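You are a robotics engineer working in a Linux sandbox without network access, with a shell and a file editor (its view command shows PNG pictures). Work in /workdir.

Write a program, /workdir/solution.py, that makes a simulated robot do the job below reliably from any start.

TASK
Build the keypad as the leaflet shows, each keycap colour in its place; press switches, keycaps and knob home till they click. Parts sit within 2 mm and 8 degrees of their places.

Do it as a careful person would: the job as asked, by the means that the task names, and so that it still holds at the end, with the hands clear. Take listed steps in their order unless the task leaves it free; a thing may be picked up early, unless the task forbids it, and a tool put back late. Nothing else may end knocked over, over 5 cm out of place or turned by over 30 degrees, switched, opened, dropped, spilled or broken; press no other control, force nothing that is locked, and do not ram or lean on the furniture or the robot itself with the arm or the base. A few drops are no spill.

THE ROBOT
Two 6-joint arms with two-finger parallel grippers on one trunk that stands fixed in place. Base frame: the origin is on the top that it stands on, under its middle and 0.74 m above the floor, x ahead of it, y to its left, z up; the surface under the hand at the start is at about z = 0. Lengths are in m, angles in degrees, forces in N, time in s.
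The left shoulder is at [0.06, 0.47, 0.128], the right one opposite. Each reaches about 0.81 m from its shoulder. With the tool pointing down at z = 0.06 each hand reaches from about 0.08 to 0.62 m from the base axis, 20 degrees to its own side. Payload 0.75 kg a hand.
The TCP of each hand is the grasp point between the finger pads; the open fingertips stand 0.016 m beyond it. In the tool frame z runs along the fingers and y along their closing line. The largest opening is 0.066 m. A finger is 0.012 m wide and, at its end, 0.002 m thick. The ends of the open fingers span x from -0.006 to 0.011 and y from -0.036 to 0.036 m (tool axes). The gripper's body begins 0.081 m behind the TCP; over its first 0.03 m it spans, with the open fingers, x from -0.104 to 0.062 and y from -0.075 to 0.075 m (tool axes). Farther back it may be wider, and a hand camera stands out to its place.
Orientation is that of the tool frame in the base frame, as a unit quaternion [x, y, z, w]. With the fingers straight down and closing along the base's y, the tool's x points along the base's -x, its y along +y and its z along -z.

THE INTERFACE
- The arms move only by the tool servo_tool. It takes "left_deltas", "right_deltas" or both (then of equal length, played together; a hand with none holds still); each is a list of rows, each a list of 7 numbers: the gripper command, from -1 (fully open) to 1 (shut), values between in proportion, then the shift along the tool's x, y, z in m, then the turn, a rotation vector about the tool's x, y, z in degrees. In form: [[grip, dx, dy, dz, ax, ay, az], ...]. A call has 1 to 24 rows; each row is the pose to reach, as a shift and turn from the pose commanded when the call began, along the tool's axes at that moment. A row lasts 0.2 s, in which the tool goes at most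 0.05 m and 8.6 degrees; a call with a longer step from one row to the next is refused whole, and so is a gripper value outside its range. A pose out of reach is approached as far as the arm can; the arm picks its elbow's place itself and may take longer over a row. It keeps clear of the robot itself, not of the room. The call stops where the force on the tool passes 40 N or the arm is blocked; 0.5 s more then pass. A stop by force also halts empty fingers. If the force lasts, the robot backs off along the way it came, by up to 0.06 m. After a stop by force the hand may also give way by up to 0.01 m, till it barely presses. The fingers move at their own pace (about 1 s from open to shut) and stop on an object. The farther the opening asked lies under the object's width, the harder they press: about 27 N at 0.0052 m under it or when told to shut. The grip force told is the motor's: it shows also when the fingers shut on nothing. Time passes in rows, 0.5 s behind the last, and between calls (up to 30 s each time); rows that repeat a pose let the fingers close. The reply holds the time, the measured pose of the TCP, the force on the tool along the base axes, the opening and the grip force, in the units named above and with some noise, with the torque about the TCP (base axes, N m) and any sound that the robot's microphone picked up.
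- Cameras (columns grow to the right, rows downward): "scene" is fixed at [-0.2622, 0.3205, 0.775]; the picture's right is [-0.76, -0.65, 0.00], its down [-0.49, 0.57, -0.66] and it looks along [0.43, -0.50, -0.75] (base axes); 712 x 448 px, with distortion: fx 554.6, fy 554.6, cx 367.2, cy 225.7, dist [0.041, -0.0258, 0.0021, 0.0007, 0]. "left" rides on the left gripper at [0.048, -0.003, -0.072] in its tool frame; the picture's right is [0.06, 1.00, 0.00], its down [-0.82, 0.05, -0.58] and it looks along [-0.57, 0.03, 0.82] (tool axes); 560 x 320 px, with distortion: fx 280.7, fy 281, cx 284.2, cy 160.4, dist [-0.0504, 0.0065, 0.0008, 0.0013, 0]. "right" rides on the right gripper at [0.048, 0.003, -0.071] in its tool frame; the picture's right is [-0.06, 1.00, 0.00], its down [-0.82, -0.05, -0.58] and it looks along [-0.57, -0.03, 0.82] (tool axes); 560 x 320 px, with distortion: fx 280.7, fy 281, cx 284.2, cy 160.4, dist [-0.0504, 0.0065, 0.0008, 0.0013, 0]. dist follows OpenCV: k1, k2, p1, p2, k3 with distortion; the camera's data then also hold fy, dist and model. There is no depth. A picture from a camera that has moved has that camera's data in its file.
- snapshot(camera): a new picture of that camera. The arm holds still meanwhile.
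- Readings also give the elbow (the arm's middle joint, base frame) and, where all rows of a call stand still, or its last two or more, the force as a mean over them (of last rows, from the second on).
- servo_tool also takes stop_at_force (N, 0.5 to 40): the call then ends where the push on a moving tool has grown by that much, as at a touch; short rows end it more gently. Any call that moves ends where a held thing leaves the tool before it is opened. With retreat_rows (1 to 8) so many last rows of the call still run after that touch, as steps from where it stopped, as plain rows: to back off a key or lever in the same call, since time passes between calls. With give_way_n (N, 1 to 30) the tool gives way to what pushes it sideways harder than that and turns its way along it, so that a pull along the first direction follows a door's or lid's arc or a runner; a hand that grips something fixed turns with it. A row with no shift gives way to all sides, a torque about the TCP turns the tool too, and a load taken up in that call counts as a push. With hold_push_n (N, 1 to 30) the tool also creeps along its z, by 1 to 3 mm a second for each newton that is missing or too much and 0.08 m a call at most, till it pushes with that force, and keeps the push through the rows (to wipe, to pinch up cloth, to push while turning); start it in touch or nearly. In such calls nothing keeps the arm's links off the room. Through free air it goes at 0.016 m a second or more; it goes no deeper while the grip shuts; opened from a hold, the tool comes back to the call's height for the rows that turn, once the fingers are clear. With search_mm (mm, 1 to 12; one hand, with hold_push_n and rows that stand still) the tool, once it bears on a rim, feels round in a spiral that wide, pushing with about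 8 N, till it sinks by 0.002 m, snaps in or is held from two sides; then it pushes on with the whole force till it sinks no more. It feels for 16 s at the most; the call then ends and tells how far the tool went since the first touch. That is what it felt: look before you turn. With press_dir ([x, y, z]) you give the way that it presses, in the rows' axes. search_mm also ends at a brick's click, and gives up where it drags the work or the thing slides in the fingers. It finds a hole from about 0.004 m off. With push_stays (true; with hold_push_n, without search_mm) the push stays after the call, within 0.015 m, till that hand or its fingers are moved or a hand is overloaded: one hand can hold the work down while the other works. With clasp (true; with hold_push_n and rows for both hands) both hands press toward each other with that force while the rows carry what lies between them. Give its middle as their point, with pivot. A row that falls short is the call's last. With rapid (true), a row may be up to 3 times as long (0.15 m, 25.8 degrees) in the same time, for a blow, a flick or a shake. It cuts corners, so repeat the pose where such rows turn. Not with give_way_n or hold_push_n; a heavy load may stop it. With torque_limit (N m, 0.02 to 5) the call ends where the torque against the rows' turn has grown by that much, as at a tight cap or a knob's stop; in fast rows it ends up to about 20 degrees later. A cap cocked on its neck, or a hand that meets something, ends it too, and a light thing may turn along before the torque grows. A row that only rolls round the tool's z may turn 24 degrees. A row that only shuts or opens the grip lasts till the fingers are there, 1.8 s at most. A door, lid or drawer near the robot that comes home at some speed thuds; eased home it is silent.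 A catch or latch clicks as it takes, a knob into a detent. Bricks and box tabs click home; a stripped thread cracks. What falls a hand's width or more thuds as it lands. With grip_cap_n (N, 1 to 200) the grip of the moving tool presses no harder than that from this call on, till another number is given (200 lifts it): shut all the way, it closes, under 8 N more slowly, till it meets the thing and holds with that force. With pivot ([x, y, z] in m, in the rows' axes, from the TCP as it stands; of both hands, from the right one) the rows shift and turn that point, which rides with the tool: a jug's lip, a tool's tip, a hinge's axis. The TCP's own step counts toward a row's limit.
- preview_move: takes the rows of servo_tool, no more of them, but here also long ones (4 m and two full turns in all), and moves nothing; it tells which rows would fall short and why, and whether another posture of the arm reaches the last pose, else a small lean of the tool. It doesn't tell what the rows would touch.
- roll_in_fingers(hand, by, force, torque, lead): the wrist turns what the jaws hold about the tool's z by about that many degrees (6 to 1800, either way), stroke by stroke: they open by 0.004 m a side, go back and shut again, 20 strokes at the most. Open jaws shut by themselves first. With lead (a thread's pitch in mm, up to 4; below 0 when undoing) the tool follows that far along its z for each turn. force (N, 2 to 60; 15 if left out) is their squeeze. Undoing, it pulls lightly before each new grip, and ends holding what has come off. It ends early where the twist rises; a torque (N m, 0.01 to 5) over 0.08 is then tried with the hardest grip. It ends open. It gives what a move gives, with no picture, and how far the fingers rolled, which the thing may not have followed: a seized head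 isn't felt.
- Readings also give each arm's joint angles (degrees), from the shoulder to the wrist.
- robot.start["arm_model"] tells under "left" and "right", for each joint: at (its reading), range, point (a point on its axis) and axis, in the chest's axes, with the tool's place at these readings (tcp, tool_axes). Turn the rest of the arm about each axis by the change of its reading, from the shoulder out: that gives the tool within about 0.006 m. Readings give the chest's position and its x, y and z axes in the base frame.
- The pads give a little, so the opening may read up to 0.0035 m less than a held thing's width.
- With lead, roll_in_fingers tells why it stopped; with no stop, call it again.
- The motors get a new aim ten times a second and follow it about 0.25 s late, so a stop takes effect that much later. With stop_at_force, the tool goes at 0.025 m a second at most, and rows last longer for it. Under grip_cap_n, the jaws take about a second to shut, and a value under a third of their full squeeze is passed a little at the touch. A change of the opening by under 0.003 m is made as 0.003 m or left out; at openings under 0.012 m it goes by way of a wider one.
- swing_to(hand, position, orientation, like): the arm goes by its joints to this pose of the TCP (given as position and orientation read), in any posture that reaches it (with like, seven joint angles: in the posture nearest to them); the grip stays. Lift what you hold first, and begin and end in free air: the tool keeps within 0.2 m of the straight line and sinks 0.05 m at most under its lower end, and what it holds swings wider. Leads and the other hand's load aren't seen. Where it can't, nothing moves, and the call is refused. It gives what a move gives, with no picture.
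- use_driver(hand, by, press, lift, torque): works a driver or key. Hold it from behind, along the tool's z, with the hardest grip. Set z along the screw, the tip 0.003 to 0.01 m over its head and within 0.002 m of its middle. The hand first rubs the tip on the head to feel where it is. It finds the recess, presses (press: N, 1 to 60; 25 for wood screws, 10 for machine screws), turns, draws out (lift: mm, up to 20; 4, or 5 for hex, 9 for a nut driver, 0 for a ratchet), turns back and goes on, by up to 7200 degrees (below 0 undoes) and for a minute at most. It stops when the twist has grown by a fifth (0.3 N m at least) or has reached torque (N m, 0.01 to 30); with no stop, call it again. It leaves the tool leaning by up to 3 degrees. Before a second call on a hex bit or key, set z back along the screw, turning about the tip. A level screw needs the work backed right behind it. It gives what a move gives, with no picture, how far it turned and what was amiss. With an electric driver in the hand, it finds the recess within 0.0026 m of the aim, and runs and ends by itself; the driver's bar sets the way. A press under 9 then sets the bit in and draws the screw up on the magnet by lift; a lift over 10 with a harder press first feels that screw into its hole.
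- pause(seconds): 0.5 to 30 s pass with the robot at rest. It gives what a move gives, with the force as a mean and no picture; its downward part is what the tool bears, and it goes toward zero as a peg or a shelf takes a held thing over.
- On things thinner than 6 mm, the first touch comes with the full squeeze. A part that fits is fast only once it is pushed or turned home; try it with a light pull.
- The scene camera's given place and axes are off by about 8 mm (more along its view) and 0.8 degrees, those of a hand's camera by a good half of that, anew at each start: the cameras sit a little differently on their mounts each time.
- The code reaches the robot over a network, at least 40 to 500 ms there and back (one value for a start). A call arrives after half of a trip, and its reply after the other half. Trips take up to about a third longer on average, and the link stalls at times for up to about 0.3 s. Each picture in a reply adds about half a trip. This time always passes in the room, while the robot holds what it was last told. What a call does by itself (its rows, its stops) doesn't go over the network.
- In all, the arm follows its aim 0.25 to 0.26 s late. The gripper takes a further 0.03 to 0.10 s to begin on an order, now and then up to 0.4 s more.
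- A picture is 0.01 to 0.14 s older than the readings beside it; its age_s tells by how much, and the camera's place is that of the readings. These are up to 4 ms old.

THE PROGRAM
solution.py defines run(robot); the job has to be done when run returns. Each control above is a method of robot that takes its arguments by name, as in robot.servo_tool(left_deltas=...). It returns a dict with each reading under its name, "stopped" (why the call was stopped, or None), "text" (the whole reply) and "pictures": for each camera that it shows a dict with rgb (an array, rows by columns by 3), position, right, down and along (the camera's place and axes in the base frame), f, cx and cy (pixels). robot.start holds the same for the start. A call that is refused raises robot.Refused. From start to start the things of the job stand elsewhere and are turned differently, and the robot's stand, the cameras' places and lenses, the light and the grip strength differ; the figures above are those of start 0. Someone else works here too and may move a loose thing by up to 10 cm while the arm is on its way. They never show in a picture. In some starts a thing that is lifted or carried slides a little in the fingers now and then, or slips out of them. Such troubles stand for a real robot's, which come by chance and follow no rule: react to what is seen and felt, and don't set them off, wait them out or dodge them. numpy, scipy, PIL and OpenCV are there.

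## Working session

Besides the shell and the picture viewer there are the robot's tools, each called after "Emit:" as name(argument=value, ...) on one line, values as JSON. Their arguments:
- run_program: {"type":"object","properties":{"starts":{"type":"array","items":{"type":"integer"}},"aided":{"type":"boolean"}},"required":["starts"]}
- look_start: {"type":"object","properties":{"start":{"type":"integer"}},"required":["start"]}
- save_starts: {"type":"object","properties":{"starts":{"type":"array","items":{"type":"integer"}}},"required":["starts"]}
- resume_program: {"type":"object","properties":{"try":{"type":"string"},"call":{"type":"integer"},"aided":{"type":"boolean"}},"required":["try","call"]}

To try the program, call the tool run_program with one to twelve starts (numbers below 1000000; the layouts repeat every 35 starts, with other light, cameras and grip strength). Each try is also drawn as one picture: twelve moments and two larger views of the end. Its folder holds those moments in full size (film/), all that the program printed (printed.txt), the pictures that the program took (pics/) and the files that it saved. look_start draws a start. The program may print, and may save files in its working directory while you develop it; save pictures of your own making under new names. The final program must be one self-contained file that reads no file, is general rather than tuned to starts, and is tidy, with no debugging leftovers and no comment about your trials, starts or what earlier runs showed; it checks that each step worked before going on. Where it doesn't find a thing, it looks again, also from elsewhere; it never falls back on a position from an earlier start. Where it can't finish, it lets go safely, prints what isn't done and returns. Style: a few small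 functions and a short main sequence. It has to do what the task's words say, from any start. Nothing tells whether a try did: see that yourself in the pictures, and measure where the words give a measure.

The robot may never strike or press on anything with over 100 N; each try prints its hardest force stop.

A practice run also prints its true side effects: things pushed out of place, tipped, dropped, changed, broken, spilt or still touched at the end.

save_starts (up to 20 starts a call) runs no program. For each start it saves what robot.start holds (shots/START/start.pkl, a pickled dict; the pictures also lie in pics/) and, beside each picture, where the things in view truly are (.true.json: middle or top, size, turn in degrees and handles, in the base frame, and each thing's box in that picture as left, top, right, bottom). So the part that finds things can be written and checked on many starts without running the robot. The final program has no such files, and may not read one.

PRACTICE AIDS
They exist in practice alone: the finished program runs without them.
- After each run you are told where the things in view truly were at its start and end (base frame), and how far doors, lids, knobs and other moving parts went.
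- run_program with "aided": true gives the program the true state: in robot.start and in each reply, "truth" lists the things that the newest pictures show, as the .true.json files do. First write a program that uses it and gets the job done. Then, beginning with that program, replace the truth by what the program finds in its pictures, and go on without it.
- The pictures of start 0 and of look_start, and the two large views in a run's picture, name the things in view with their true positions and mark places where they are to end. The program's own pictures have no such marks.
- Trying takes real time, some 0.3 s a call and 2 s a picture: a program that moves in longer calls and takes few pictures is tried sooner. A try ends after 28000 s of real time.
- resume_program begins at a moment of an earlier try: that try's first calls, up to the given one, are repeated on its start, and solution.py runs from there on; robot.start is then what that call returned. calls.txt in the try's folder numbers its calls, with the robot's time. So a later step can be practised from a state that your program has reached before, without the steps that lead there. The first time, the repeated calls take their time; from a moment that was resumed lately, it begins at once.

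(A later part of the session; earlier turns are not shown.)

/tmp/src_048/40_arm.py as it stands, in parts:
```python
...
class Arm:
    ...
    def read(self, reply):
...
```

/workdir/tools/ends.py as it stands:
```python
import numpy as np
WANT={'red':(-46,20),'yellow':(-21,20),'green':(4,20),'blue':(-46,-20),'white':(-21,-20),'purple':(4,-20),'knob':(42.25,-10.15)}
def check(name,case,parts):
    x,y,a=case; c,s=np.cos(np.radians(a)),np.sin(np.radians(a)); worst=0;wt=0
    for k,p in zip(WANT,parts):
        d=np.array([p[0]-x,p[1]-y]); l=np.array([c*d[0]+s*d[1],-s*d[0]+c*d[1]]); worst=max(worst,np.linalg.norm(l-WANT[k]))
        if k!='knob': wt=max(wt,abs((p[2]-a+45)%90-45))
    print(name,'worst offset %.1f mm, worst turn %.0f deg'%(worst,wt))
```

View /workdir/out/m.png

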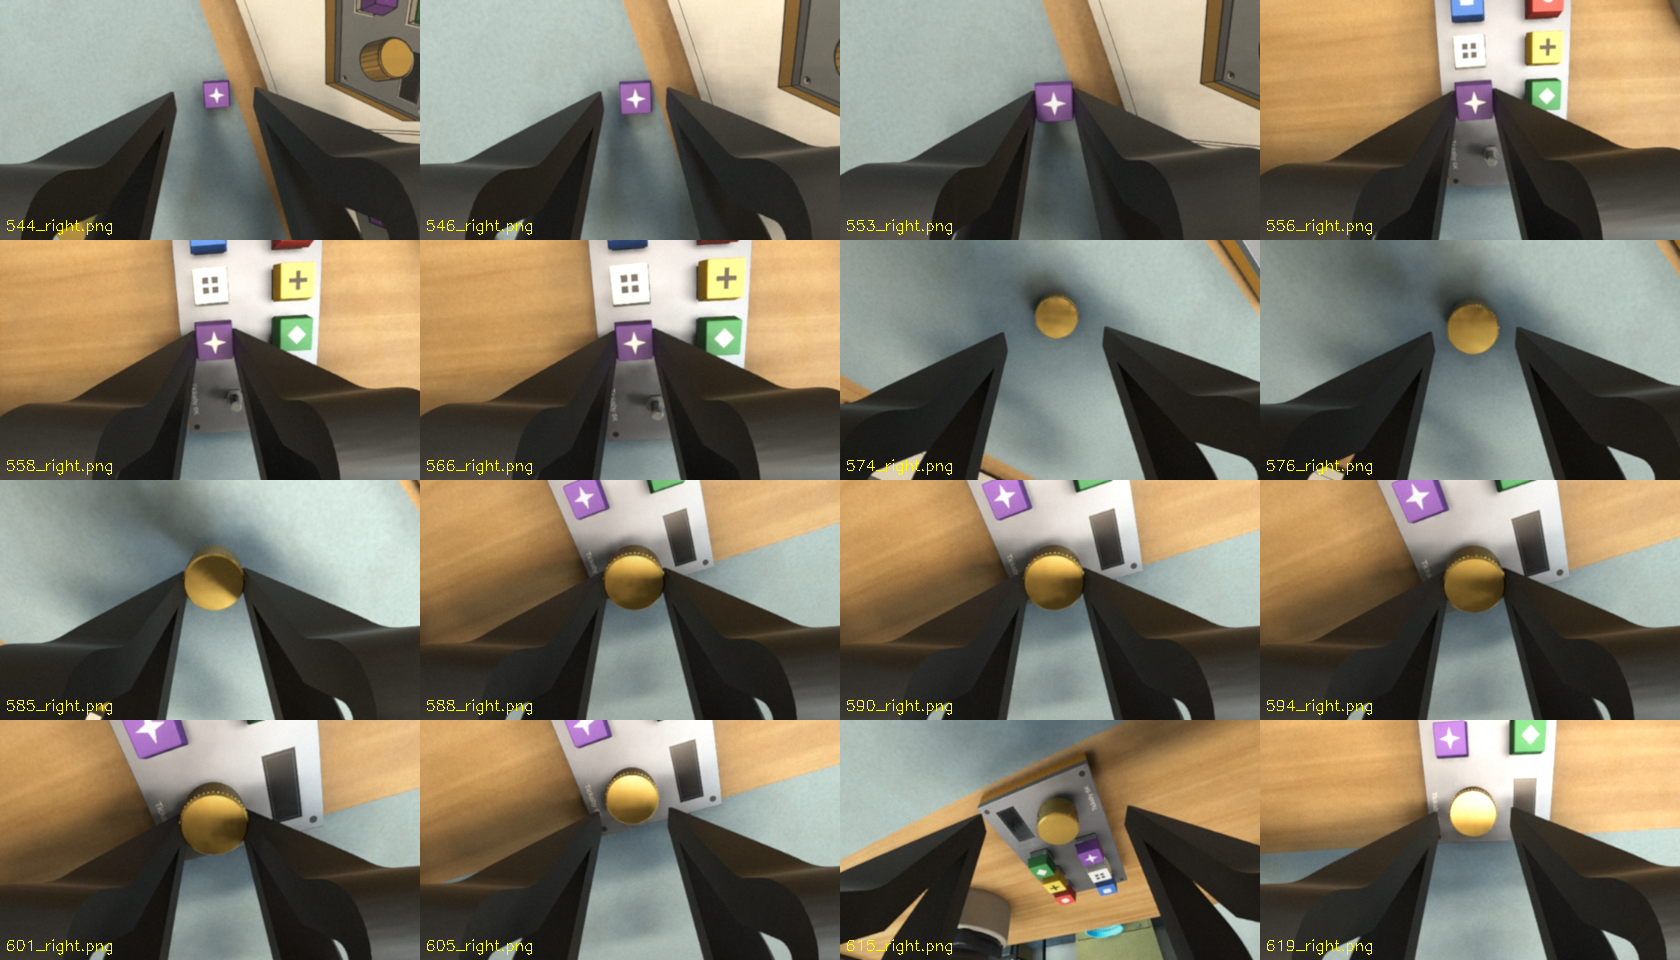

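Emit:
run_program(starts=[412,413,414,415,416,417,418,419,420,421,422,423])

```text
start 412: the program ran to its end; ended at 676 s after 492 calls; force stops 0; side effects: none; picture: runs/050_start412/film.png
truly, at the start (base frame, m): keypad case middle [0.323, -0.204, 0.016], turned -13.0 degrees; key switch middle [0.116, -0.297, 0.008], turned 81.0 degrees; red keycap middle [0.237, -0.084, 0.005], turned -49.0 degrees; key switch middle [0.341, 0.022, 0.008], turned 102.0 degrees; yellow keycap middle [0.155, -0.222, 0.005], turned -70.0 degrees; key switch middle [0.36, -0.124, 0.008], turned -54.0 degrees; green keycap middle [0.302, -0.355, 0.005], turned -15.0 degrees; key switch middle [0.113, -0.187, 0.008], turned 17.0 degrees; blue keycap middle [0.34, -0.347, 0.005], turned -105.0 degrees; key switch middle [0.295, 0.003, 0.008], turned 142.0 degrees; white keycap middle [0.306, -0.064, 0.005], turned -156.0 degrees; key switch middle [0.268, 0.063, 0.008], turned -126.0 degrees; purple keycap middle [0.164, -0.04, 0.005], turned 84.0 degrees; volume knob middle [0.174, -0.294, 0.008], turned 78.0 degrees; keypad leaflet middle [0.523, -0.145, 0.133], turned -91.0 degrees; blue timer module middle [0.283, 0.26, 0.006], turned -82.0 degrees
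truly, at the end (base frame, m): keypad case middle [0.322, -0.205, 0.016], turned -14.0 degrees; key switch middle [0.307, -0.18, 0.021], turned 76.0 degrees; red keycap middle [0.282, -0.175, 0.03], turned -13.0 degrees; key switch middle [0.273, -0.213, 0.021], turned 77.0 degrees; yellow keycap middle [0.307, -0.18, 0.03], turned 166.0 degrees; key switch middle [0.282, -0.175, 0.021], turned -14.0 degrees; green keycap middle [0.331, -0.186, 0.03], turned -14.0 degrees; key switch middle [0.321, -0.225, 0.021], turned 76.0 degrees; blue keycap middle [0.273, -0.213, 0.03], turned -13.0 degrees; key switch middle [0.297, -0.219, 0.021], turned -14.0 degrees; white keycap middle [0.297, -0.219, 0.03], turned 166.0 degrees; key switch middle [0.331, -0.186, 0.021], turned 167.0 degrees; purple keycap middle [0.321, -0.225, 0.03], turned -14.0 degrees; volume knob middle [0.361, -0.224, 0.029], turned 62.0 degrees; brass thumb nut middle [0.395, 0.33, 0.007], turned -90.0 degrees; black sleeve middle [0.338, 0.28, 0.01], turned 90.0 degrees

start 413: the program ran to its end; ended at 835 s after 507 calls; force stops 0; side effects: none; picture: runs/050_start413/film.png
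truly, at the start (base frame, m): keypad case middle [0.179, 0.04, 0.016], turned 156.0 degrees; key switch middle [0.156, 0.171, 0.008], turned -17.0 degrees; red keycap middle [0.228, -0.336, 0.005], turned -48.0 degrees; key switch middle [0.341, -0.01, 0.008], turned -62.0 degrees; yellow keycap middle [0.4, 0.032, 0.005], turned -76.0 degrees; key switch middle [0.139, -0.237, 0.008], turned -111.0 degrees; green keycap middle [0.179, -0.21, 0.005], turned -38.0 degrees; key switch middle [0.31, -0.33, 0.008], turned 172.0 degrees; blue keycap middle [0.274, -0.097, 0.005], turned -136.0 degrees; key switch middle [0.199, -0.138, 0.008], turned -28.0 degrees; white keycap middle [0.244, -0.162, 0.005], turned 34.0 degrees; key switch middle [0.222, -0.059, 0.008], turned 43.0 degrees; purple keycap middle [0.415, -0.276, 0.005], turned 64.0 degrees; volume knob middle [0.295, 0.021, 0.008], turned 161.0 degrees; blue timer module middle [0.283, 0.26, 0.006], turned -82.0 degrees; red power module middle [0.223, 0.26, 0.008], turned -96.0 degrees
truly, at the end (base frame, m): keypad case middle [0.178, 0.038, 0.016], turned 155.0 degrees; key switch middle [0.183, 0.058, 0.021], turned 65.0 degrees; red keycap middle [0.212, 0.001, 0.03], turned -25.0 degrees; key switch middle [0.206, 0.048, 0.021], turned 65.0 degrees; yellow keycap middle [0.189, 0.011, 0.03], turned -25.0 degrees; green keycap middle [0.166, 0.022, 0.03], turned -115.0 degrees; blue keycap middle [0.229, 0.037, 0.03], turned -115.0 degrees; white keycap middle [0.206, 0.048, 0.03], turned 155.0 degrees; purple keycap middle [0.183, 0.058, 0.03], turned -25.0 degrees; volume knob middle [0.144, 0.065, 0.029], turned -168.0 degrees; gold cover plate middle [0.373, 0.51, 0.014], turned -88.0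 degrees; cover rest middle [0.373, 0.51, 0.006], turned -90.0 degrees; clock base middle [0.253, 0.51, 0.024], turned -90.0 degrees; black sleeve middle [0.338, 0.335, 0.01], turned 90.0 degrees; round buzzer middle [0.283, 0.335, 0.006], turned -90.0 degrees; brass thumb nut middle [0.395, 0.33, 0.007], turned -90.0 degrees

start 414: the program ran to its end; ended at 761 s after 569 calls; force stops 0; side effects: none; picture: runs/050_start414/film.png
truly, at the start (base frame, m): keypad case middle [0.037, -0.291, 0.016], turned -110.0 degrees; key switch middle [0.269, 0.086, 0.008], turned -176.0 degrees; red keycap middle [0.324, -0.192, 0.005], turned -68.0 degrees; key switch middle [0.2, -0.176, 0.008], turned -59.0 degrees; yellow keycap middle [0.225, -0.115, 0.005], turned -23.0 degrees; key switch middle [0.285, -0.084, 0.008], turned -44.0 degrees; green keycap middle [0.315, -0.348, 0.005], turned -40.0 degrees; key switch middle [0.231, 0.059, 0.008], turned 123.0 degrees; blue keycap middle [0.337, -0.289, 0.005], turned 62.0 degrees; key switch middle [0.133, 0.116, 0.008], turned 13.0 degrees; white keycap middle [0.238, 0.017, 0.005], turned 54.0 degrees; key switch middle [0.38, -0.176, 0.008], turned -19.0 degrees; purple keycap middle [0.263, -0.176, 0.005], turned 139.0 degrees; volume knob middle [0.378, -0.402, 0.008], turned -132.0 degrees; gold cover plate middle [0.373, 0.51, 0.014], turned -88.0 degrees; cover rest middle [0.373, 0.51, 0.006], turned -90.0 degrees
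truly, at the end (base frame, m): keypad case middle [0.076, -0.29, 0.016], turned -135.0 degrees; red keycap middle [0.123, -0.272, 0.03], turned -45.0 degrees; yellow keycap middle [0.105, -0.29, 0.03], turned -45.0 degrees; key switch middle [0.094, -0.244, 0.021], turned -134.0 degrees; blue keycap middle [0.094, -0.244, 0.03], turned 45.0 degrees; key switch middle [0.059, -0.279, 0.021], turned 136.0 degrees; purple keycap middle [0.059, -0.279, 0.03], turned 135.0 degrees; volume knob middle [0.039, -0.313, 0.029], turned -101.0 degrees; gold cover plate middle [0.373, 0.51, 0.014], turned -88.0 degrees; cover rest middle [0.373, 0.51, 0.006], turned -90.0 degrees; clock base middle [0.253, 0.51, 0.024], turned -90.0 degrees; black sleeve middle [0.338, 0.335, 0.01], turned 90.0 degrees; round buzzer middle [0.283, 0.335, 0.006], turned -90.0 degrees; brass thumb nut middle [0.395, 0.33, 0.007], turned -90.0 degrees; black sleeve middle [0.338, 0.28, 0.01], turned 90.0 degrees; clock leaflet middle [0.567, 0.51, 0.133], turned -90.0 degrees

start 415: the program ran to its end; ended at 814 s after 602 calls; force stops 1, the hardest at 41 N; side effects: none; picture: runs/050_start415/film.png
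truly, at the start (base frame, m): keypad case middle [0.167, -0.322, 0.016], turned -29.0 degrees; key switch middle [0.402, -0.066, 0.008], turned 5.0 degrees; red keycap middle [0.27, -0.165, 0.005], turned -168.0 degrees; key switch middle [0.28, -0.049, 0.008], turned 57.0 degrees; yellow keycap middle [0.291, -0.3, 0.005], turned 141.0 degrees; key switch middle [0.375, -0.026, 0.008], turned 33.0 degrees; green keycap middle [0.375, -0.104, 0.005], turned -147.0 degrees; key switch middle [0.352, 0.093, 0.008], turned 171.0 degrees; blue keycap middle [0.263, -0.212, 0.005], turned 138.0 degrees; key switch middle [0.337, -0.22, 0.008], turned 152.0 degrees; white keycap middle [0.327, -0.067, 0.005], turned -58.0 degrees; key switch middle [0.087, -0.056, 0.008], turned 29.0 degrees; purple keycap middle [0.391, -0.4, 0.005], turned 119.0 degrees; volume knob middle [0.232, -0.483, 0.008], turned -2.0 degrees; red power module middle [0.273, 0.21, 0.008], turned -96.0 degrees; blue timer module middle [0.333, 0.21, 0.006], turned -82.0 degrees
truly, at the end (base frame, m): keypad case middle [0.165, -0.325, 0.016], turned -28.0 degrees; key switch middle [0.178, -0.309, 0.021], turned -29.0 degrees; red keycap middle [0.134, -0.285, 0.03], turned -118.0 degrees; key switch middle [0.134, -0.285, 0.021], turned 61.0 degrees; yellow keycap middle [0.156, -0.297, 0.03], turned 61.0 degrees; key switch middle [0.115, -0.321, 0.021], turned -118.0 degrees; green keycap middle [0.178, -0.309, 0.03], turned 151.0 degrees; key switch middle [0.137, -0.332, 0.021], turned -28.0 degrees; blue keycap middle [0.115, -0.321, 0.03], turned 152.0 degrees; key switch middle [0.156, -0.297, 0.021], turned -118.0 degrees; white keycap middle [0.137, -0.332, 0.03], turned -118.0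 degrees; purple keycap middle [0.159, -0.344, 0.03], turned 62.0 degrees; volume knob middle [0.197, -0.353, 0.029], turned 90.0 degrees; clock base middle [0.303, 0.46, 0.024], turned -90.0 degrees; gold cover plate middle [0.423, 0.46, 0.014], turned -88.0 degrees; cover rest middle [0.423, 0.46, 0.006], turned -90.0 degrees

start 416: the program ran to its end; ended at 701 s after 524 calls; force stops 0; side effects: none; picture: runs/050_start416/film.png
truly, at the start (base frame, m): keypad case middle [0.281, -0.107, 0.016], turned -127.0 degrees; key switch middle [0.37, -0.237, 0.008], turned -53.0 degrees; red keycap middle [0.394, -0.432, 0.005], turned -4.0 degrees; key switch middle [0.362, 0.046, 0.008], turned -109.0 degrees; yellow keycap middle [0.218, 0.046, 0.005], turned 38.0 degrees; key switch middle [0.289, 0.129, 0.008], turned -159.0 degrees; green keycap middle [0.395, -0.047, 0.005], turned 37.0 degrees; key switch middle [0.448, -0.24, 0.008], turned 158.0 degrees; blue keycap middle [0.438, -0.45, 0.005], turned -47.0 degrees; key switch middle [0.328, 0.124, 0.008], turned -139.0 degrees; white keycap middle [0.408, -0.249, 0.005], turned 96.0 degrees; key switch middle [0.115, 0.019, 0.008], turned -1.0 degrees; purple keycap middle [0.139, -0.174, 0.005], turned 65.0 degrees; volume knob middle [0.293, -0.229, 0.008], turned -163.0 degrees; blue timer module middle [0.333, 0.21, 0.006], turned -82.0 degrees; red power module middle [0.273, 0.21, 0.008], turned -96.0 degrees
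truly, at the end (base frame, m): keypad case middle [0.28, -0.106, 0.016], turned -127.0 degrees; key switch middle [0.324, -0.081, 0.021], turned -37.0 degrees; red keycap middle [0.324, -0.081, 0.03], turned 53.0 degrees; key switch middle [0.294, -0.121, 0.021], turned -127.0 degrees; yellow keycap middle [0.309, -0.101, 0.03], turned 53.0 degrees; key switch middle [0.277, -0.077, 0.021], turned 53.0 degrees; green keycap middle [0.294, -0.121, 0.03], turned 54.0 degrees; key switch middle [0.309, -0.101, 0.021], turned 143.0 degrees; blue keycap middle [0.292, -0.057, 0.03], turned -36.0 degrees; key switch middle [0.292, -0.057, 0.021], turned 53.0 degrees; white keycap middle [0.277, -0.077, 0.03], turned 143.0 degrees; key switch middle [0.262, -0.097, 0.021], turned 143.0 degrees; purple keycap middle [0.262, -0.097, 0.03], turned 54.0 degrees; volume knob middle [0.247, -0.134, 0.029], turned -138.0 degrees; clock base middle [0.303, 0.46, 0.024], turned -90.0 degrees; gold cover plate middle [0.423, 0.46, 0.014], turned -88.0 degrees

start 417: the program ran to its end; ended at 1033 s after 650 calls; force stops 0; side effects: none; picture: runs/050_start417/film.png
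truly, at the start (base frame, m): keypad case middle [0.134, -0.007, 0.016], turned -119.0 degrees; key switch middle [0.215, -0.218, 0.008], turned 134.0 degrees; red keycap middle [0.249, -0.134, 0.005], turned 109.0 degrees; key switch middle [0.271, 0.089, 0.008], turned 99.0 degrees; yellow keycap middle [0.334, -0.071, 0.005], turned -25.0 degrees; key switch middle [0.399, -0.003, 0.008], turned -52.0 degrees; green keycap middle [0.334, 0.013, 0.005], turned 26.0 degrees; key switch middle [0.37, -0.263, 0.008], turned -118.0 degrees; blue keycap middle [0.295, -0.163, 0.005], turned 59.0 degrees; key switch middle [0.35, 0.066, 0.008], turned -168.0 degrees; white keycap middle [0.291, -0.332, 0.005], turned -103.0 degrees; key switch middle [0.208, 0.116, 0.008], turned -176.0 degrees; purple keycap middle [0.208, -0.29, 0.005], turned -174.0 degrees; volume knob middle [0.351, -0.2, 0.008], turned 79.0 degrees; keypad leaflet middle [0.553, -0.246, 0.133], turned -94.0 degrees; blue timer module middle [0.283, 0.26, 0.006], turned -82.0 degrees
truly, at the end (base frame, m): keypad case middle [0.134, -0.005, 0.016], turned -118.0 degrees; red keycap middle [0.173, 0.026, 0.03], turned 62.0 degrees; key switch middle [0.138, 0.045, 0.021], turned 152.0 degrees; yellow keycap middle [0.161, 0.004, 0.03], turned -118.0 degrees; green keycap middle [0.149, -0.018, 0.03], turned 60.0 degrees; blue keycap middle [0.138, 0.045, 0.03], turned -27.0 degrees; white keycap middle [0.126, 0.023, 0.03], turned -29.0 degrees; purple keycap middle [0.114, 0.001, 0.03], turned 151.0 degrees; volume knob middle [0.105, -0.038, 0.029], turned 35.0 degrees; gold cover plate middle [0.373, 0.51, 0.014], turned -88.0 degrees; cover rest middle [0.373, 0.51, 0.006], turned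 -90.0 degrees; clock base middle [0.253, 0.51, 0.024], turned -90.0 degrees; black sleeve middle [0.338, 0.335, 0.01], turned 90.0 degrees; round buzzer middle [0.283, 0.335, 0.006], turned -90.0 degrees; brass thumb nut middle [0.395, 0.33, 0.007], turned -90.0 degrees; controller chip middle [0.223, 0.335, 0.004], turned -85.0 degrees

start 418: the program ran to its end; ended at 821 s after 496 calls; force stops 0; side effects: none; picture: runs/050_start418/film.png
truly, at the start (base frame, m): keypad case middle [0.143, -0.233, 0.016], turned 26.0 degrees; key switch middle [0.174, 0.094, 0.008], turned -122.0 degrees; red keycap middle [0.396, -0.238, 0.005], turned 89.0 degrees; key switch middle [0.23, 0.035, 0.008], turned 69.0 degrees; yellow keycap middle [0.22, -0.129, 0.005], turned 100.0 degrees; key switch middle [0.438, 0.066, 0.008], turned 146.0 degrees; green keycap middle [0.234, -0.478, 0.005], turned -97.0 degrees; key switch middle [0.355, 0.012, 0.008], turned -24.0 degrees; blue keycap middle [0.292, -0.314, 0.005], turned -64.0 degrees; key switch middle [0.259, -0.144, 0.008], turned -124.0 degrees; white keycap middle [0.348, -0.171, 0.005], turned -172.0 degrees; key switch middle [0.309, -0.118, 0.008], turned -161.0 degrees; purple keycap middle [0.423, -0.058, 0.005], turned -177.0 degrees; volume knob middle [0.329, -0.39, 0.008], turned 126.0 degrees; red power module middle [0.273, 0.21, 0.008], turned -96.0 degrees; blue timer module middle [0.333, 0.21, 0.006], turned -82.0 degrees
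truly, at the end (base frame, m): keypad case middle [0.143, -0.234, 0.016], turned 26.0 degrees; red keycap middle [0.092, -0.237, 0.03], turned 27.0 degrees; yellow keycap middle [0.115, -0.226, 0.03], turned 26.0 degrees; key switch middle [0.155, -0.251, 0.021], turned 25.0 degrees; green keycap middle [0.137, -0.215, 0.03], turned -64.0 degrees; blue keycap middle [0.11, -0.273, 0.03], turned 26.0 degrees; white keycap middle [0.132, -0.262, 0.03], turned -154.0 degrees; purple keycap middle [0.155, -0.251, 0.03], turned -154.0 degrees; volume knob middle [0.185, -0.225, 0.029], turned 165.0 degrees; clock base middle [0.303, 0.46, 0.024], turned -90.0 degrees; round buzzer middle [0.333, 0.285, 0.006], turned -90.0 degrees; black sleeve middle [0.388, 0.285, 0.01], turned 90.0 degrees; controller chip middle [0.273, 0.285, 0.004], turned -85.0 degrees; brass thumb nut middle [0.445, 0.28, 0.007], turned -90.0 degrees; black sleeve middle [0.388, 0.23, 0.01], turned 90.0 degrees; blue timer module middle [0.333, 0.21, 0.006], turned -82.0 degrees

start 419: the program ran to its end; ended at 737 s after 445 calls; force stops 0; side effects: none; picture: runs/050_start419/film.png
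truly, at the start (base frame, m): keypad case middle [0.328, -0.227, 0.016], turned -90.0 degrees; key switch middle [0.448, -0.06, 0.008], turned 18.0 degrees; red keycap middle [0.245, -0.34, 0.005], turned -75.0 degrees; key switch middle [0.249, -0.002, 0.008], turned 46.0 degrees; yellow keycap middle [0.171, -0.127, 0.005], turned -34.0 degrees; key switch middle [0.324, -0.02, 0.008], turned 29.0 degrees; green keycap middle [0.216, -0.172, 0.005], turned -169.0 degrees; key switch middle [0.463, -0.28, 0.008], turned 159.0 degrees; blue keycap middle [0.323, -0.33, 0.005], turned 101.0 degrees; key switch middle [0.425, -0.275, 0.008], turned -141.0 degrees; white keycap middle [0.348, -0.459, 0.005], turned 77.0 degrees; key switch middle [0.378, -0.084, 0.008], turned -92.0 degrees; purple keycap middle [0.194, -0.299, 0.005], turned 31.0 degrees; volume knob middle [0.324, -0.11, 0.008], turned -79.0 degrees; digit tube middle [0.359, 0.589, 0.039], turned -118.0 degrees; gold cover plate middle [0.423, 0.41, 0.014], turned -88.0 degrees
truly, at the end (base frame, m): keypad case middle [0.328, -0.227, 0.016], turned -90.0 degrees; key switch middle [0.308, -0.231, 0.021], turned 90.0 degrees; red keycap middle [0.348, -0.181, 0.03], turned 0.0 degrees; key switch middle [0.348, -0.206, 0.021], turned 89.0 degrees; yellow keycap middle [0.348, -0.206, 0.03], turned 0.0 degrees; key switch middle [0.308, -0.181, 0.021], turned 90.0 degrees; green keycap middle [0.348, -0.231, 0.03], turned 180.0 degrees; blue keycap middle [0.308, -0.181, 0.03], turned 180.0 degrees; key switch middle [0.348, -0.231, 0.021], turned -90.0 degrees; white keycap middle [0.308, -0.206, 0.03], turned -180.0 degrees; key switch middle [0.348, -0.181, 0.021], turned -90.0 degrees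; purple keycap middle [0.308, -0.231, 0.03], turned 90.0 degrees; volume knob middle [0.319, -0.269, 0.029], turned -91.0 degrees; clock base middle [0.303, 0.41, 0.024], turned -90.0 degrees; gold cover plate middle [0.423, 0.41, 0.014], turned -88.0 degrees; cover rest middle [0.423, 0.41, 0.006], turned -90.0 degrees

start 420: the program ran to its end; ended at 1412 s after 791 calls; force stops 0; side effects: none; picture: runs/050_start420/film.png
truly, at the start (base frame, m): keypad case middle [0.204, 0.176, 0.016], turned -168.0 degrees; key switch middle [0.192, -0.215, 0.008], turned -46.0 degrees; red keycap middle [0.264, -0.404, 0.005], turned 129.0 degrees; key switch middle [0.106, -0.096, 0.008], turned -104.0 degrees; yellow keycap middle [0.029, -0.323, 0.005], turned -45.0 degrees; key switch middle [0.236, 0.025, 0.008], turned 14.0 degrees; green keycap middle [0.107, -0.322, 0.005], turned -168.0 degrees; key switch middle [0.263, -0.258, 0.008], turned 113.0 degrees; blue keycap middle [0.187, -0.147, 0.005], turned -125.0 degrees; key switch middle [0.193, -0.094, 0.008], turned -43.0 degrees; white keycap middle [0.336, -0.213, 0.005], turned 56.0 degrees; key switch middle [0.252, -0.072, 0.008], turned -30.0 degrees; purple keycap middle [0.232, -0.114, 0.005], turned 154.0 degrees; volume knob middle [0.221, -0.353, 0.008], turned 14.0 degrees; keypad leaflet middle [0.504, -0.098, 0.133], turned -87.0 degrees; brass thumb nut middle [0.345, 0.27, 0.007], turned -90.0 degrees
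truly, at the end (base frame, m): keypad case middle [0.204, 0.177, 0.016], turned -168.0 degrees; key switch middle [0.22, 0.201, 0.021], turned -168.0 degrees; red keycap middle [0.253, 0.167, 0.03], turned 13.0 degrees; key switch middle [0.196, 0.196, 0.021], turned 102.0 degrees; yellow keycap middle [0.229, 0.162, 0.03], turned 101.0 degrees; key switch middle [0.253, 0.167, 0.021], turned 12.0 degrees; green keycap middle [0.204, 0.157, 0.03], turned -168.0 degrees; key switch middle [0.245, 0.206, 0.021], turned 12.0 degrees; blue keycap middle [0.245, 0.206, 0.03], turned 103.0 degrees; key switch middle [0.204, 0.157, 0.021], turned -168.0 degrees; white keycap middle [0.22, 0.201, 0.03], turned 12.0 degrees; key switch middle [0.229, 0.162, 0.021], turned -78.0 degrees; purple keycap middle [0.196, 0.196, 0.03], turned 102.0 degrees; volume knob middle [0.161, 0.178, 0.029], turned -123.0 degrees; black sleeve middle [0.288, 0.335, 0.01], turned 90.0 degrees; brass thumb nut middle [0.345, 0.33, 0.007], turned -90.0 degrees

start 421: the program ran to its end; ended at 734 s after 528 calls; force stops 0; side effects: none; picture: runs/050_start421/film.png
truly, at the start (base frame, m): keypad case middle [0.198, -0.243, 0.016], turned -177.0 degrees; key switch middle [0.181, 0.031, 0.008], turned 92.0 degrees; red keycap middle [0.18, -0.152, 0.005], turned -151.0 degrees; key switch middle [0.262, -0.094, 0.008], turned -135.0 degrees; key switch middle [0.11, -0.003, 0.008], turned 136.0 degrees; green keycap middle [0.255, -0.158, 0.005], turned 140.0 degrees; key switch middle [0.225, -0.025, 0.008], turned -35.0 degrees; blue keycap middle [0.255, -0.352, 0.005], turned -78.0 degrees; white keycap middle [0.119, -0.143, 0.005], turned -29.0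 degrees; key switch middle [0.073, -0.175, 0.008], turned 139.0 degrees; purple keycap middle [0.155, -0.344, 0.005], turned -142.0 degrees; volume knob middle [0.277, -0.034, 0.008], turned -74.0 degrees; clock leaflet middle [0.517, 0.46, 0.133], turned -90.0 degrees; gold cover plate middle [0.323, 0.46, 0.014], turned -88.0 degrees; cover rest middle [0.323, 0.46, 0.006], turned -90.0 degrees; clock base middle [0.203, 0.46, 0.024], turned -90.0 degrees
truly, at the end (base frame, m): keypad case middle [0.197, -0.243, 0.016], turned -177.0 degrees; red keycap middle [0.244, -0.261, 0.03], turned -87.0 degrees; key switch middle [0.244, -0.261, 0.021], turned -87.0 degrees; yellow keycap middle [0.219, -0.262, 0.03], turned -87.0 degrees; green keycap middle [0.194, -0.264, 0.03], turned 93.0 degrees; blue keycap middle [0.242, -0.221, 0.03], turned 2.0 degrees; key switch middle [0.192, -0.224, 0.021], turned 93.0 degrees; white keycap middle [0.217, -0.222, 0.03], turned 3.0 degrees; purple keycap middle [0.192, -0.224, 0.03], turned -177.0 degrees; volume knob middle [0.155, -0.236, 0.029], turned -97.0 degrees; gold cover plate middle [0.323, 0.46, 0.014], turned -88.0 degrees; cover rest middle [0.323, 0.46, 0.006], turned -90.0 degrees; clock leaflet middle [0.517, 0.46, 0.133], turned -90.0 degrees; clock base middle [0.203, 0.46, 0.024], turned -90.0 degrees; black sleeve middle [0.288, 0.285, 0.01], turned 90.0 degrees; controller chip middle [0.173, 0.285, 0.004], turned -85.0 degrees

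start 422: the program ran to its end; ended at 937 s after 532 calls; force stops 0; side effects: none; picture: runs/050_start422/film.png
truly, at the start (base frame, m): keypad case middle [0.276, -0.111, 0.016], turned -88.0 degrees; key switch middle [0.323, 0.001, 0.008], turned -95.0 degrees; red keycap middle [0.387, -0.133, 0.005], turned 122.0 degrees; key switch middle [0.37, -0.205, 0.008], turned 22.0 degrees; yellow keycap middle [0.213, -0.337, 0.005], turned -46.0 degrees; key switch middle [0.087, 0.009, 0.008], turned -48.0 degrees; green keycap middle [0.253, -0.015, 0.005], turned -22.0 degrees; key switch middle [0.135, -0.169, 0.008], turned 110.0 degrees; blue keycap middle [0.153, -0.107, 0.005], turned 126.0 degrees; key switch middle [0.396, -0.246, 0.008], turned 32.0 degrees; white keycap middle [0.402, -0.321, 0.005], turned 32.0 degrees; key switch middle [0.365, -0.065, 0.008], turned -38.0 degrees; purple keycap middle [0.16, -0.228, 0.005], turned -74.0 degrees; volume knob middle [0.23, 0.031, 0.008], turned 162.0 degrees; blue timer module middle [0.283, 0.26, 0.006], turned -82.0 degrees; black sleeve middle [0.338, 0.28, 0.01], turned 90.0 degrees
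truly, at the end (base frame, m): keypad case middle [0.275, -0.112, 0.016], turned -87.0 degrees; key switch middle [0.254, -0.092, 0.021], turned -87.0 degrees; red keycap middle [0.293, -0.065, 0.03], turned -178.0 degrees; key switch middle [0.293, -0.065, 0.021], turned 93.0 degrees; yellow keycap middle [0.294, -0.09, 0.03], turned 3.0 degrees; green keycap middle [0.295, -0.115, 0.03], turned 3.0 degrees; key switch middle [0.253, -0.067, 0.021], turned 94.0 degrees; blue keycap middle [0.253, -0.067, 0.03], turned -177.0 degrees; white keycap middle [0.254, -0.092, 0.03], turned -177.0 degrees; key switch middle [0.294, -0.09, 0.021], turned 3.0 degrees; purple keycap middle [0.255, -0.117, 0.03], turned -87.0 degrees; volume knob middle [0.267, -0.155, 0.029], turned 141.0 degrees; black sleeve middle [0.338, 0.335, 0.01], turned 90.0 degrees; brass thumb nut middle [0.395, 0.33, 0.007], turned -90.0 degrees; black sleeve middle [0.338, 0.28, 0.01], turned 90.0 degrees; brass thumb nut middle [0.395, 0.27, 0.007], turned -90.0 degrees

start 423: the program ran to its end; ended at 1008 s after 568 calls; force stops 0; side effects: none; picture: runs/050_start423/film.png
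truly, at the start (base frame, m): keypad case middle [0.288, -0.032, 0.016], turned -32.0 degrees; key switch middle [0.413, 0.144, 0.008], turned -107.0 degrees; red keycap middle [0.358, -0.349, 0.005], turned 13.0 degrees; key switch middle [0.079, -0.114, 0.008], turned 42.0 degrees; yellow keycap middle [0.291, -0.199, 0.005], turned 129.0 degrees; key switch middle [0.248, -0.283, 0.008], turned 41.0 degrees; green keycap middle [0.154, -0.197, 0.005], turned 1.0 degrees; key switch middle [0.397, -0.258, 0.008], turned 127.0 degrees; blue keycap middle [0.153, -0.298, 0.005], turned -11.0 degrees; key switch middle [0.256, 0.172, 0.008], turned 22.0 degrees; white keycap middle [0.296, -0.246, 0.005], turned 47.0 degrees; key switch middle [0.356, -0.209, 0.008], turned 135.0 degrees; purple keycap middle [0.161, -0.351, 0.005], turned 140.0 degrees; volume knob middle [0.069, -0.324, 0.008], turned -100.0 degrees; clock leaflet middle [0.567, 0.51, 0.133], turned -90.0 degrees; gold cover plate middle [0.373, 0.51, 0.014], turned -88.0 degrees
truly, at the end (base frame, m): keypad case middle [0.288, -0.032, 0.016], turned -32.0 degrees; key switch middle [0.259, -0.038, 0.021], turned 149.0 degrees; red keycap middle [0.259, 0.009, 0.03], turned 58.0 degrees; yellow keycap middle [0.28, -0.004, 0.03], turned -122.0 degrees; key switch middle [0.301, -0.017, 0.021], turned 148.0 degrees; green keycap middle [0.301, -0.017, 0.03], turned 58.0 degrees; key switch middle [0.28, -0.004, 0.021], turned 148.0 degrees; blue keycap middle [0.238, -0.025, 0.03], turned -31.0 degrees; key switch middle [0.238, -0.025, 0.021], turned 58.0 degrees; white keycap middle [0.259, -0.038, 0.03], turned 148.0 degrees; purple keycap middle [0.28, -0.051, 0.03], turned -122.0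 degrees; volume knob middle [0.318, -0.063, 0.029], turned -131.0 degrees; black sleeve middle [0.338, 0.335, 0.01], turned 90.0 degrees; brass thumb nut middle [0.395, 0.33, 0.007], turned -90.0 degrees; black sleeve middle [0.338, 0.28, 0.01], turned 90.0 degrees; clock leaflet middle [0.567, 0.51, 0.133], turned -90.0 degrees
```

```bash
cd /workdir && for d in runs/050_*; do echo "$d: $(wc -c < $d/printed.txt) $(head -c 300 $d/printed.txt)"; done; python - <<'E'
exec(open('/workdir/tools/ends.py').read())
check(412,(322,-205,-14),[(282,-175,-13),(307,-180,166),(331,-186,-14),(273,-213,-13),(297,-219,166),(321,-225,-14),(361,-224,0)])
check(413,(178,38,155),[(212,1,-25),(189,11,-25),(166,22,-115),(229,37,-115),(206,48,155),(183,58,-25),(144,65,0)])
check(415,(165,-325,-28),[(134,-285,-118),(156,-297,61),(178,-309,151),(115,-321,152),(137,-332,-118),(159,-344,62),(197,-353,0)])
check(416,(280,-106,-127),[(324,-81,53),(309,-101,53),(294,-121,54),(292,-57,-36),(277,-77,143),(262,-97,54),(247,-134,0)])
check(417,(134,-5,-118),[(173,26,62),(161,4,-118),(149,-18,60),(138,45,-27),(126,23,-29),(114,1,151),(105,-38,0)])
check(418,(143,-234,26),[(92,-237,27),(115,-226,26),(137,-215,-64),(110,-273,26),(132,-262,-154),(155,-251,-154),(185,-225,0)])
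check(419,(328,-227,-90),[(348,-181,0),(348,-206,0),(348,-231,180),(308,-181,180),(308,-206,-180),(308,-231,90),(319,-269,0)])
check(420,(204,177,-168),[(253,167,13),(229,162,101),(204,157,-168),(245,206,103),(220,201,12),(196,196,102),(161,178,0)])
check(421,(197,-243,-177),[(244,-261,-87),(219,-262,-87),(194,-264,93),(242,-221,2),(217,-222,3),(192,-224,-177),(155,-236,0)])
check(422,(275,-112,-87),[(293,-65,-178),(294,-90,3),(295,-115,3),(253,-67,-177),(254,-92,-177),(255,-117,-87),(267,-155,0)])
check(423,(288,-32,-32),[(259,9,58),(280,-4,-122),(301,-17,58),(238,-25,-31),(259,-38,148),(280,-51,-122),(318,-63,0)])
WANT.pop('green');WANT.pop('white')
check(414,(76,-290,-135),[(123,-272,-45),(105,-290,-45),(94,-244,45),(59,-279,135),(39,-313,0)])
import glob,cv2
f=sorted(glob.glob('runs/050_start414/pics/*.png'))
cv2.imwrite('out/m.png',np.hstack([cv2.resize(cv2.imread(x),(560,320)) for x in f[-3:]]))
E
```

```text
runs/050_start412: 0 
runs/050_start413: 0 
runs/050_start414: 0 
runs/050_start415: 0 
runs/050_start416: 0 
runs/050_start417: 0 
runs/050_start418: 0 
runs/050_start419: 0 
runs/050_start420: 0 
runs/050_start421: 0 
runs/050_start422: 0 
runs/050_start423: 0 
412 worst offset 1.2 mm, worst turn 1 deg
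413 worst offset 0.9 mm, worst turn 0 deg
415 worst offset 1.0 mm, worst turn 1 deg
416 worst offset 0.6 mm, worst turn 1 deg
417 worst offset 0.8 mm, worst turn 2 deg
418 worst offset 1.2 mm, worst turn 1 deg
419 worst offset 1.2 mm, worst turn 0 deg
420 worst offset 0.5 mm, worst turn 1 deg
421 worst offset 1.2 mm, worst turn 1 deg
422 worst offset 0.4 mm, worst turn 1 deg
423 worst offset 1.0 mm, worst turn 1 deg
414 worst offset 0.8 mm, worst turn 0 deg
```

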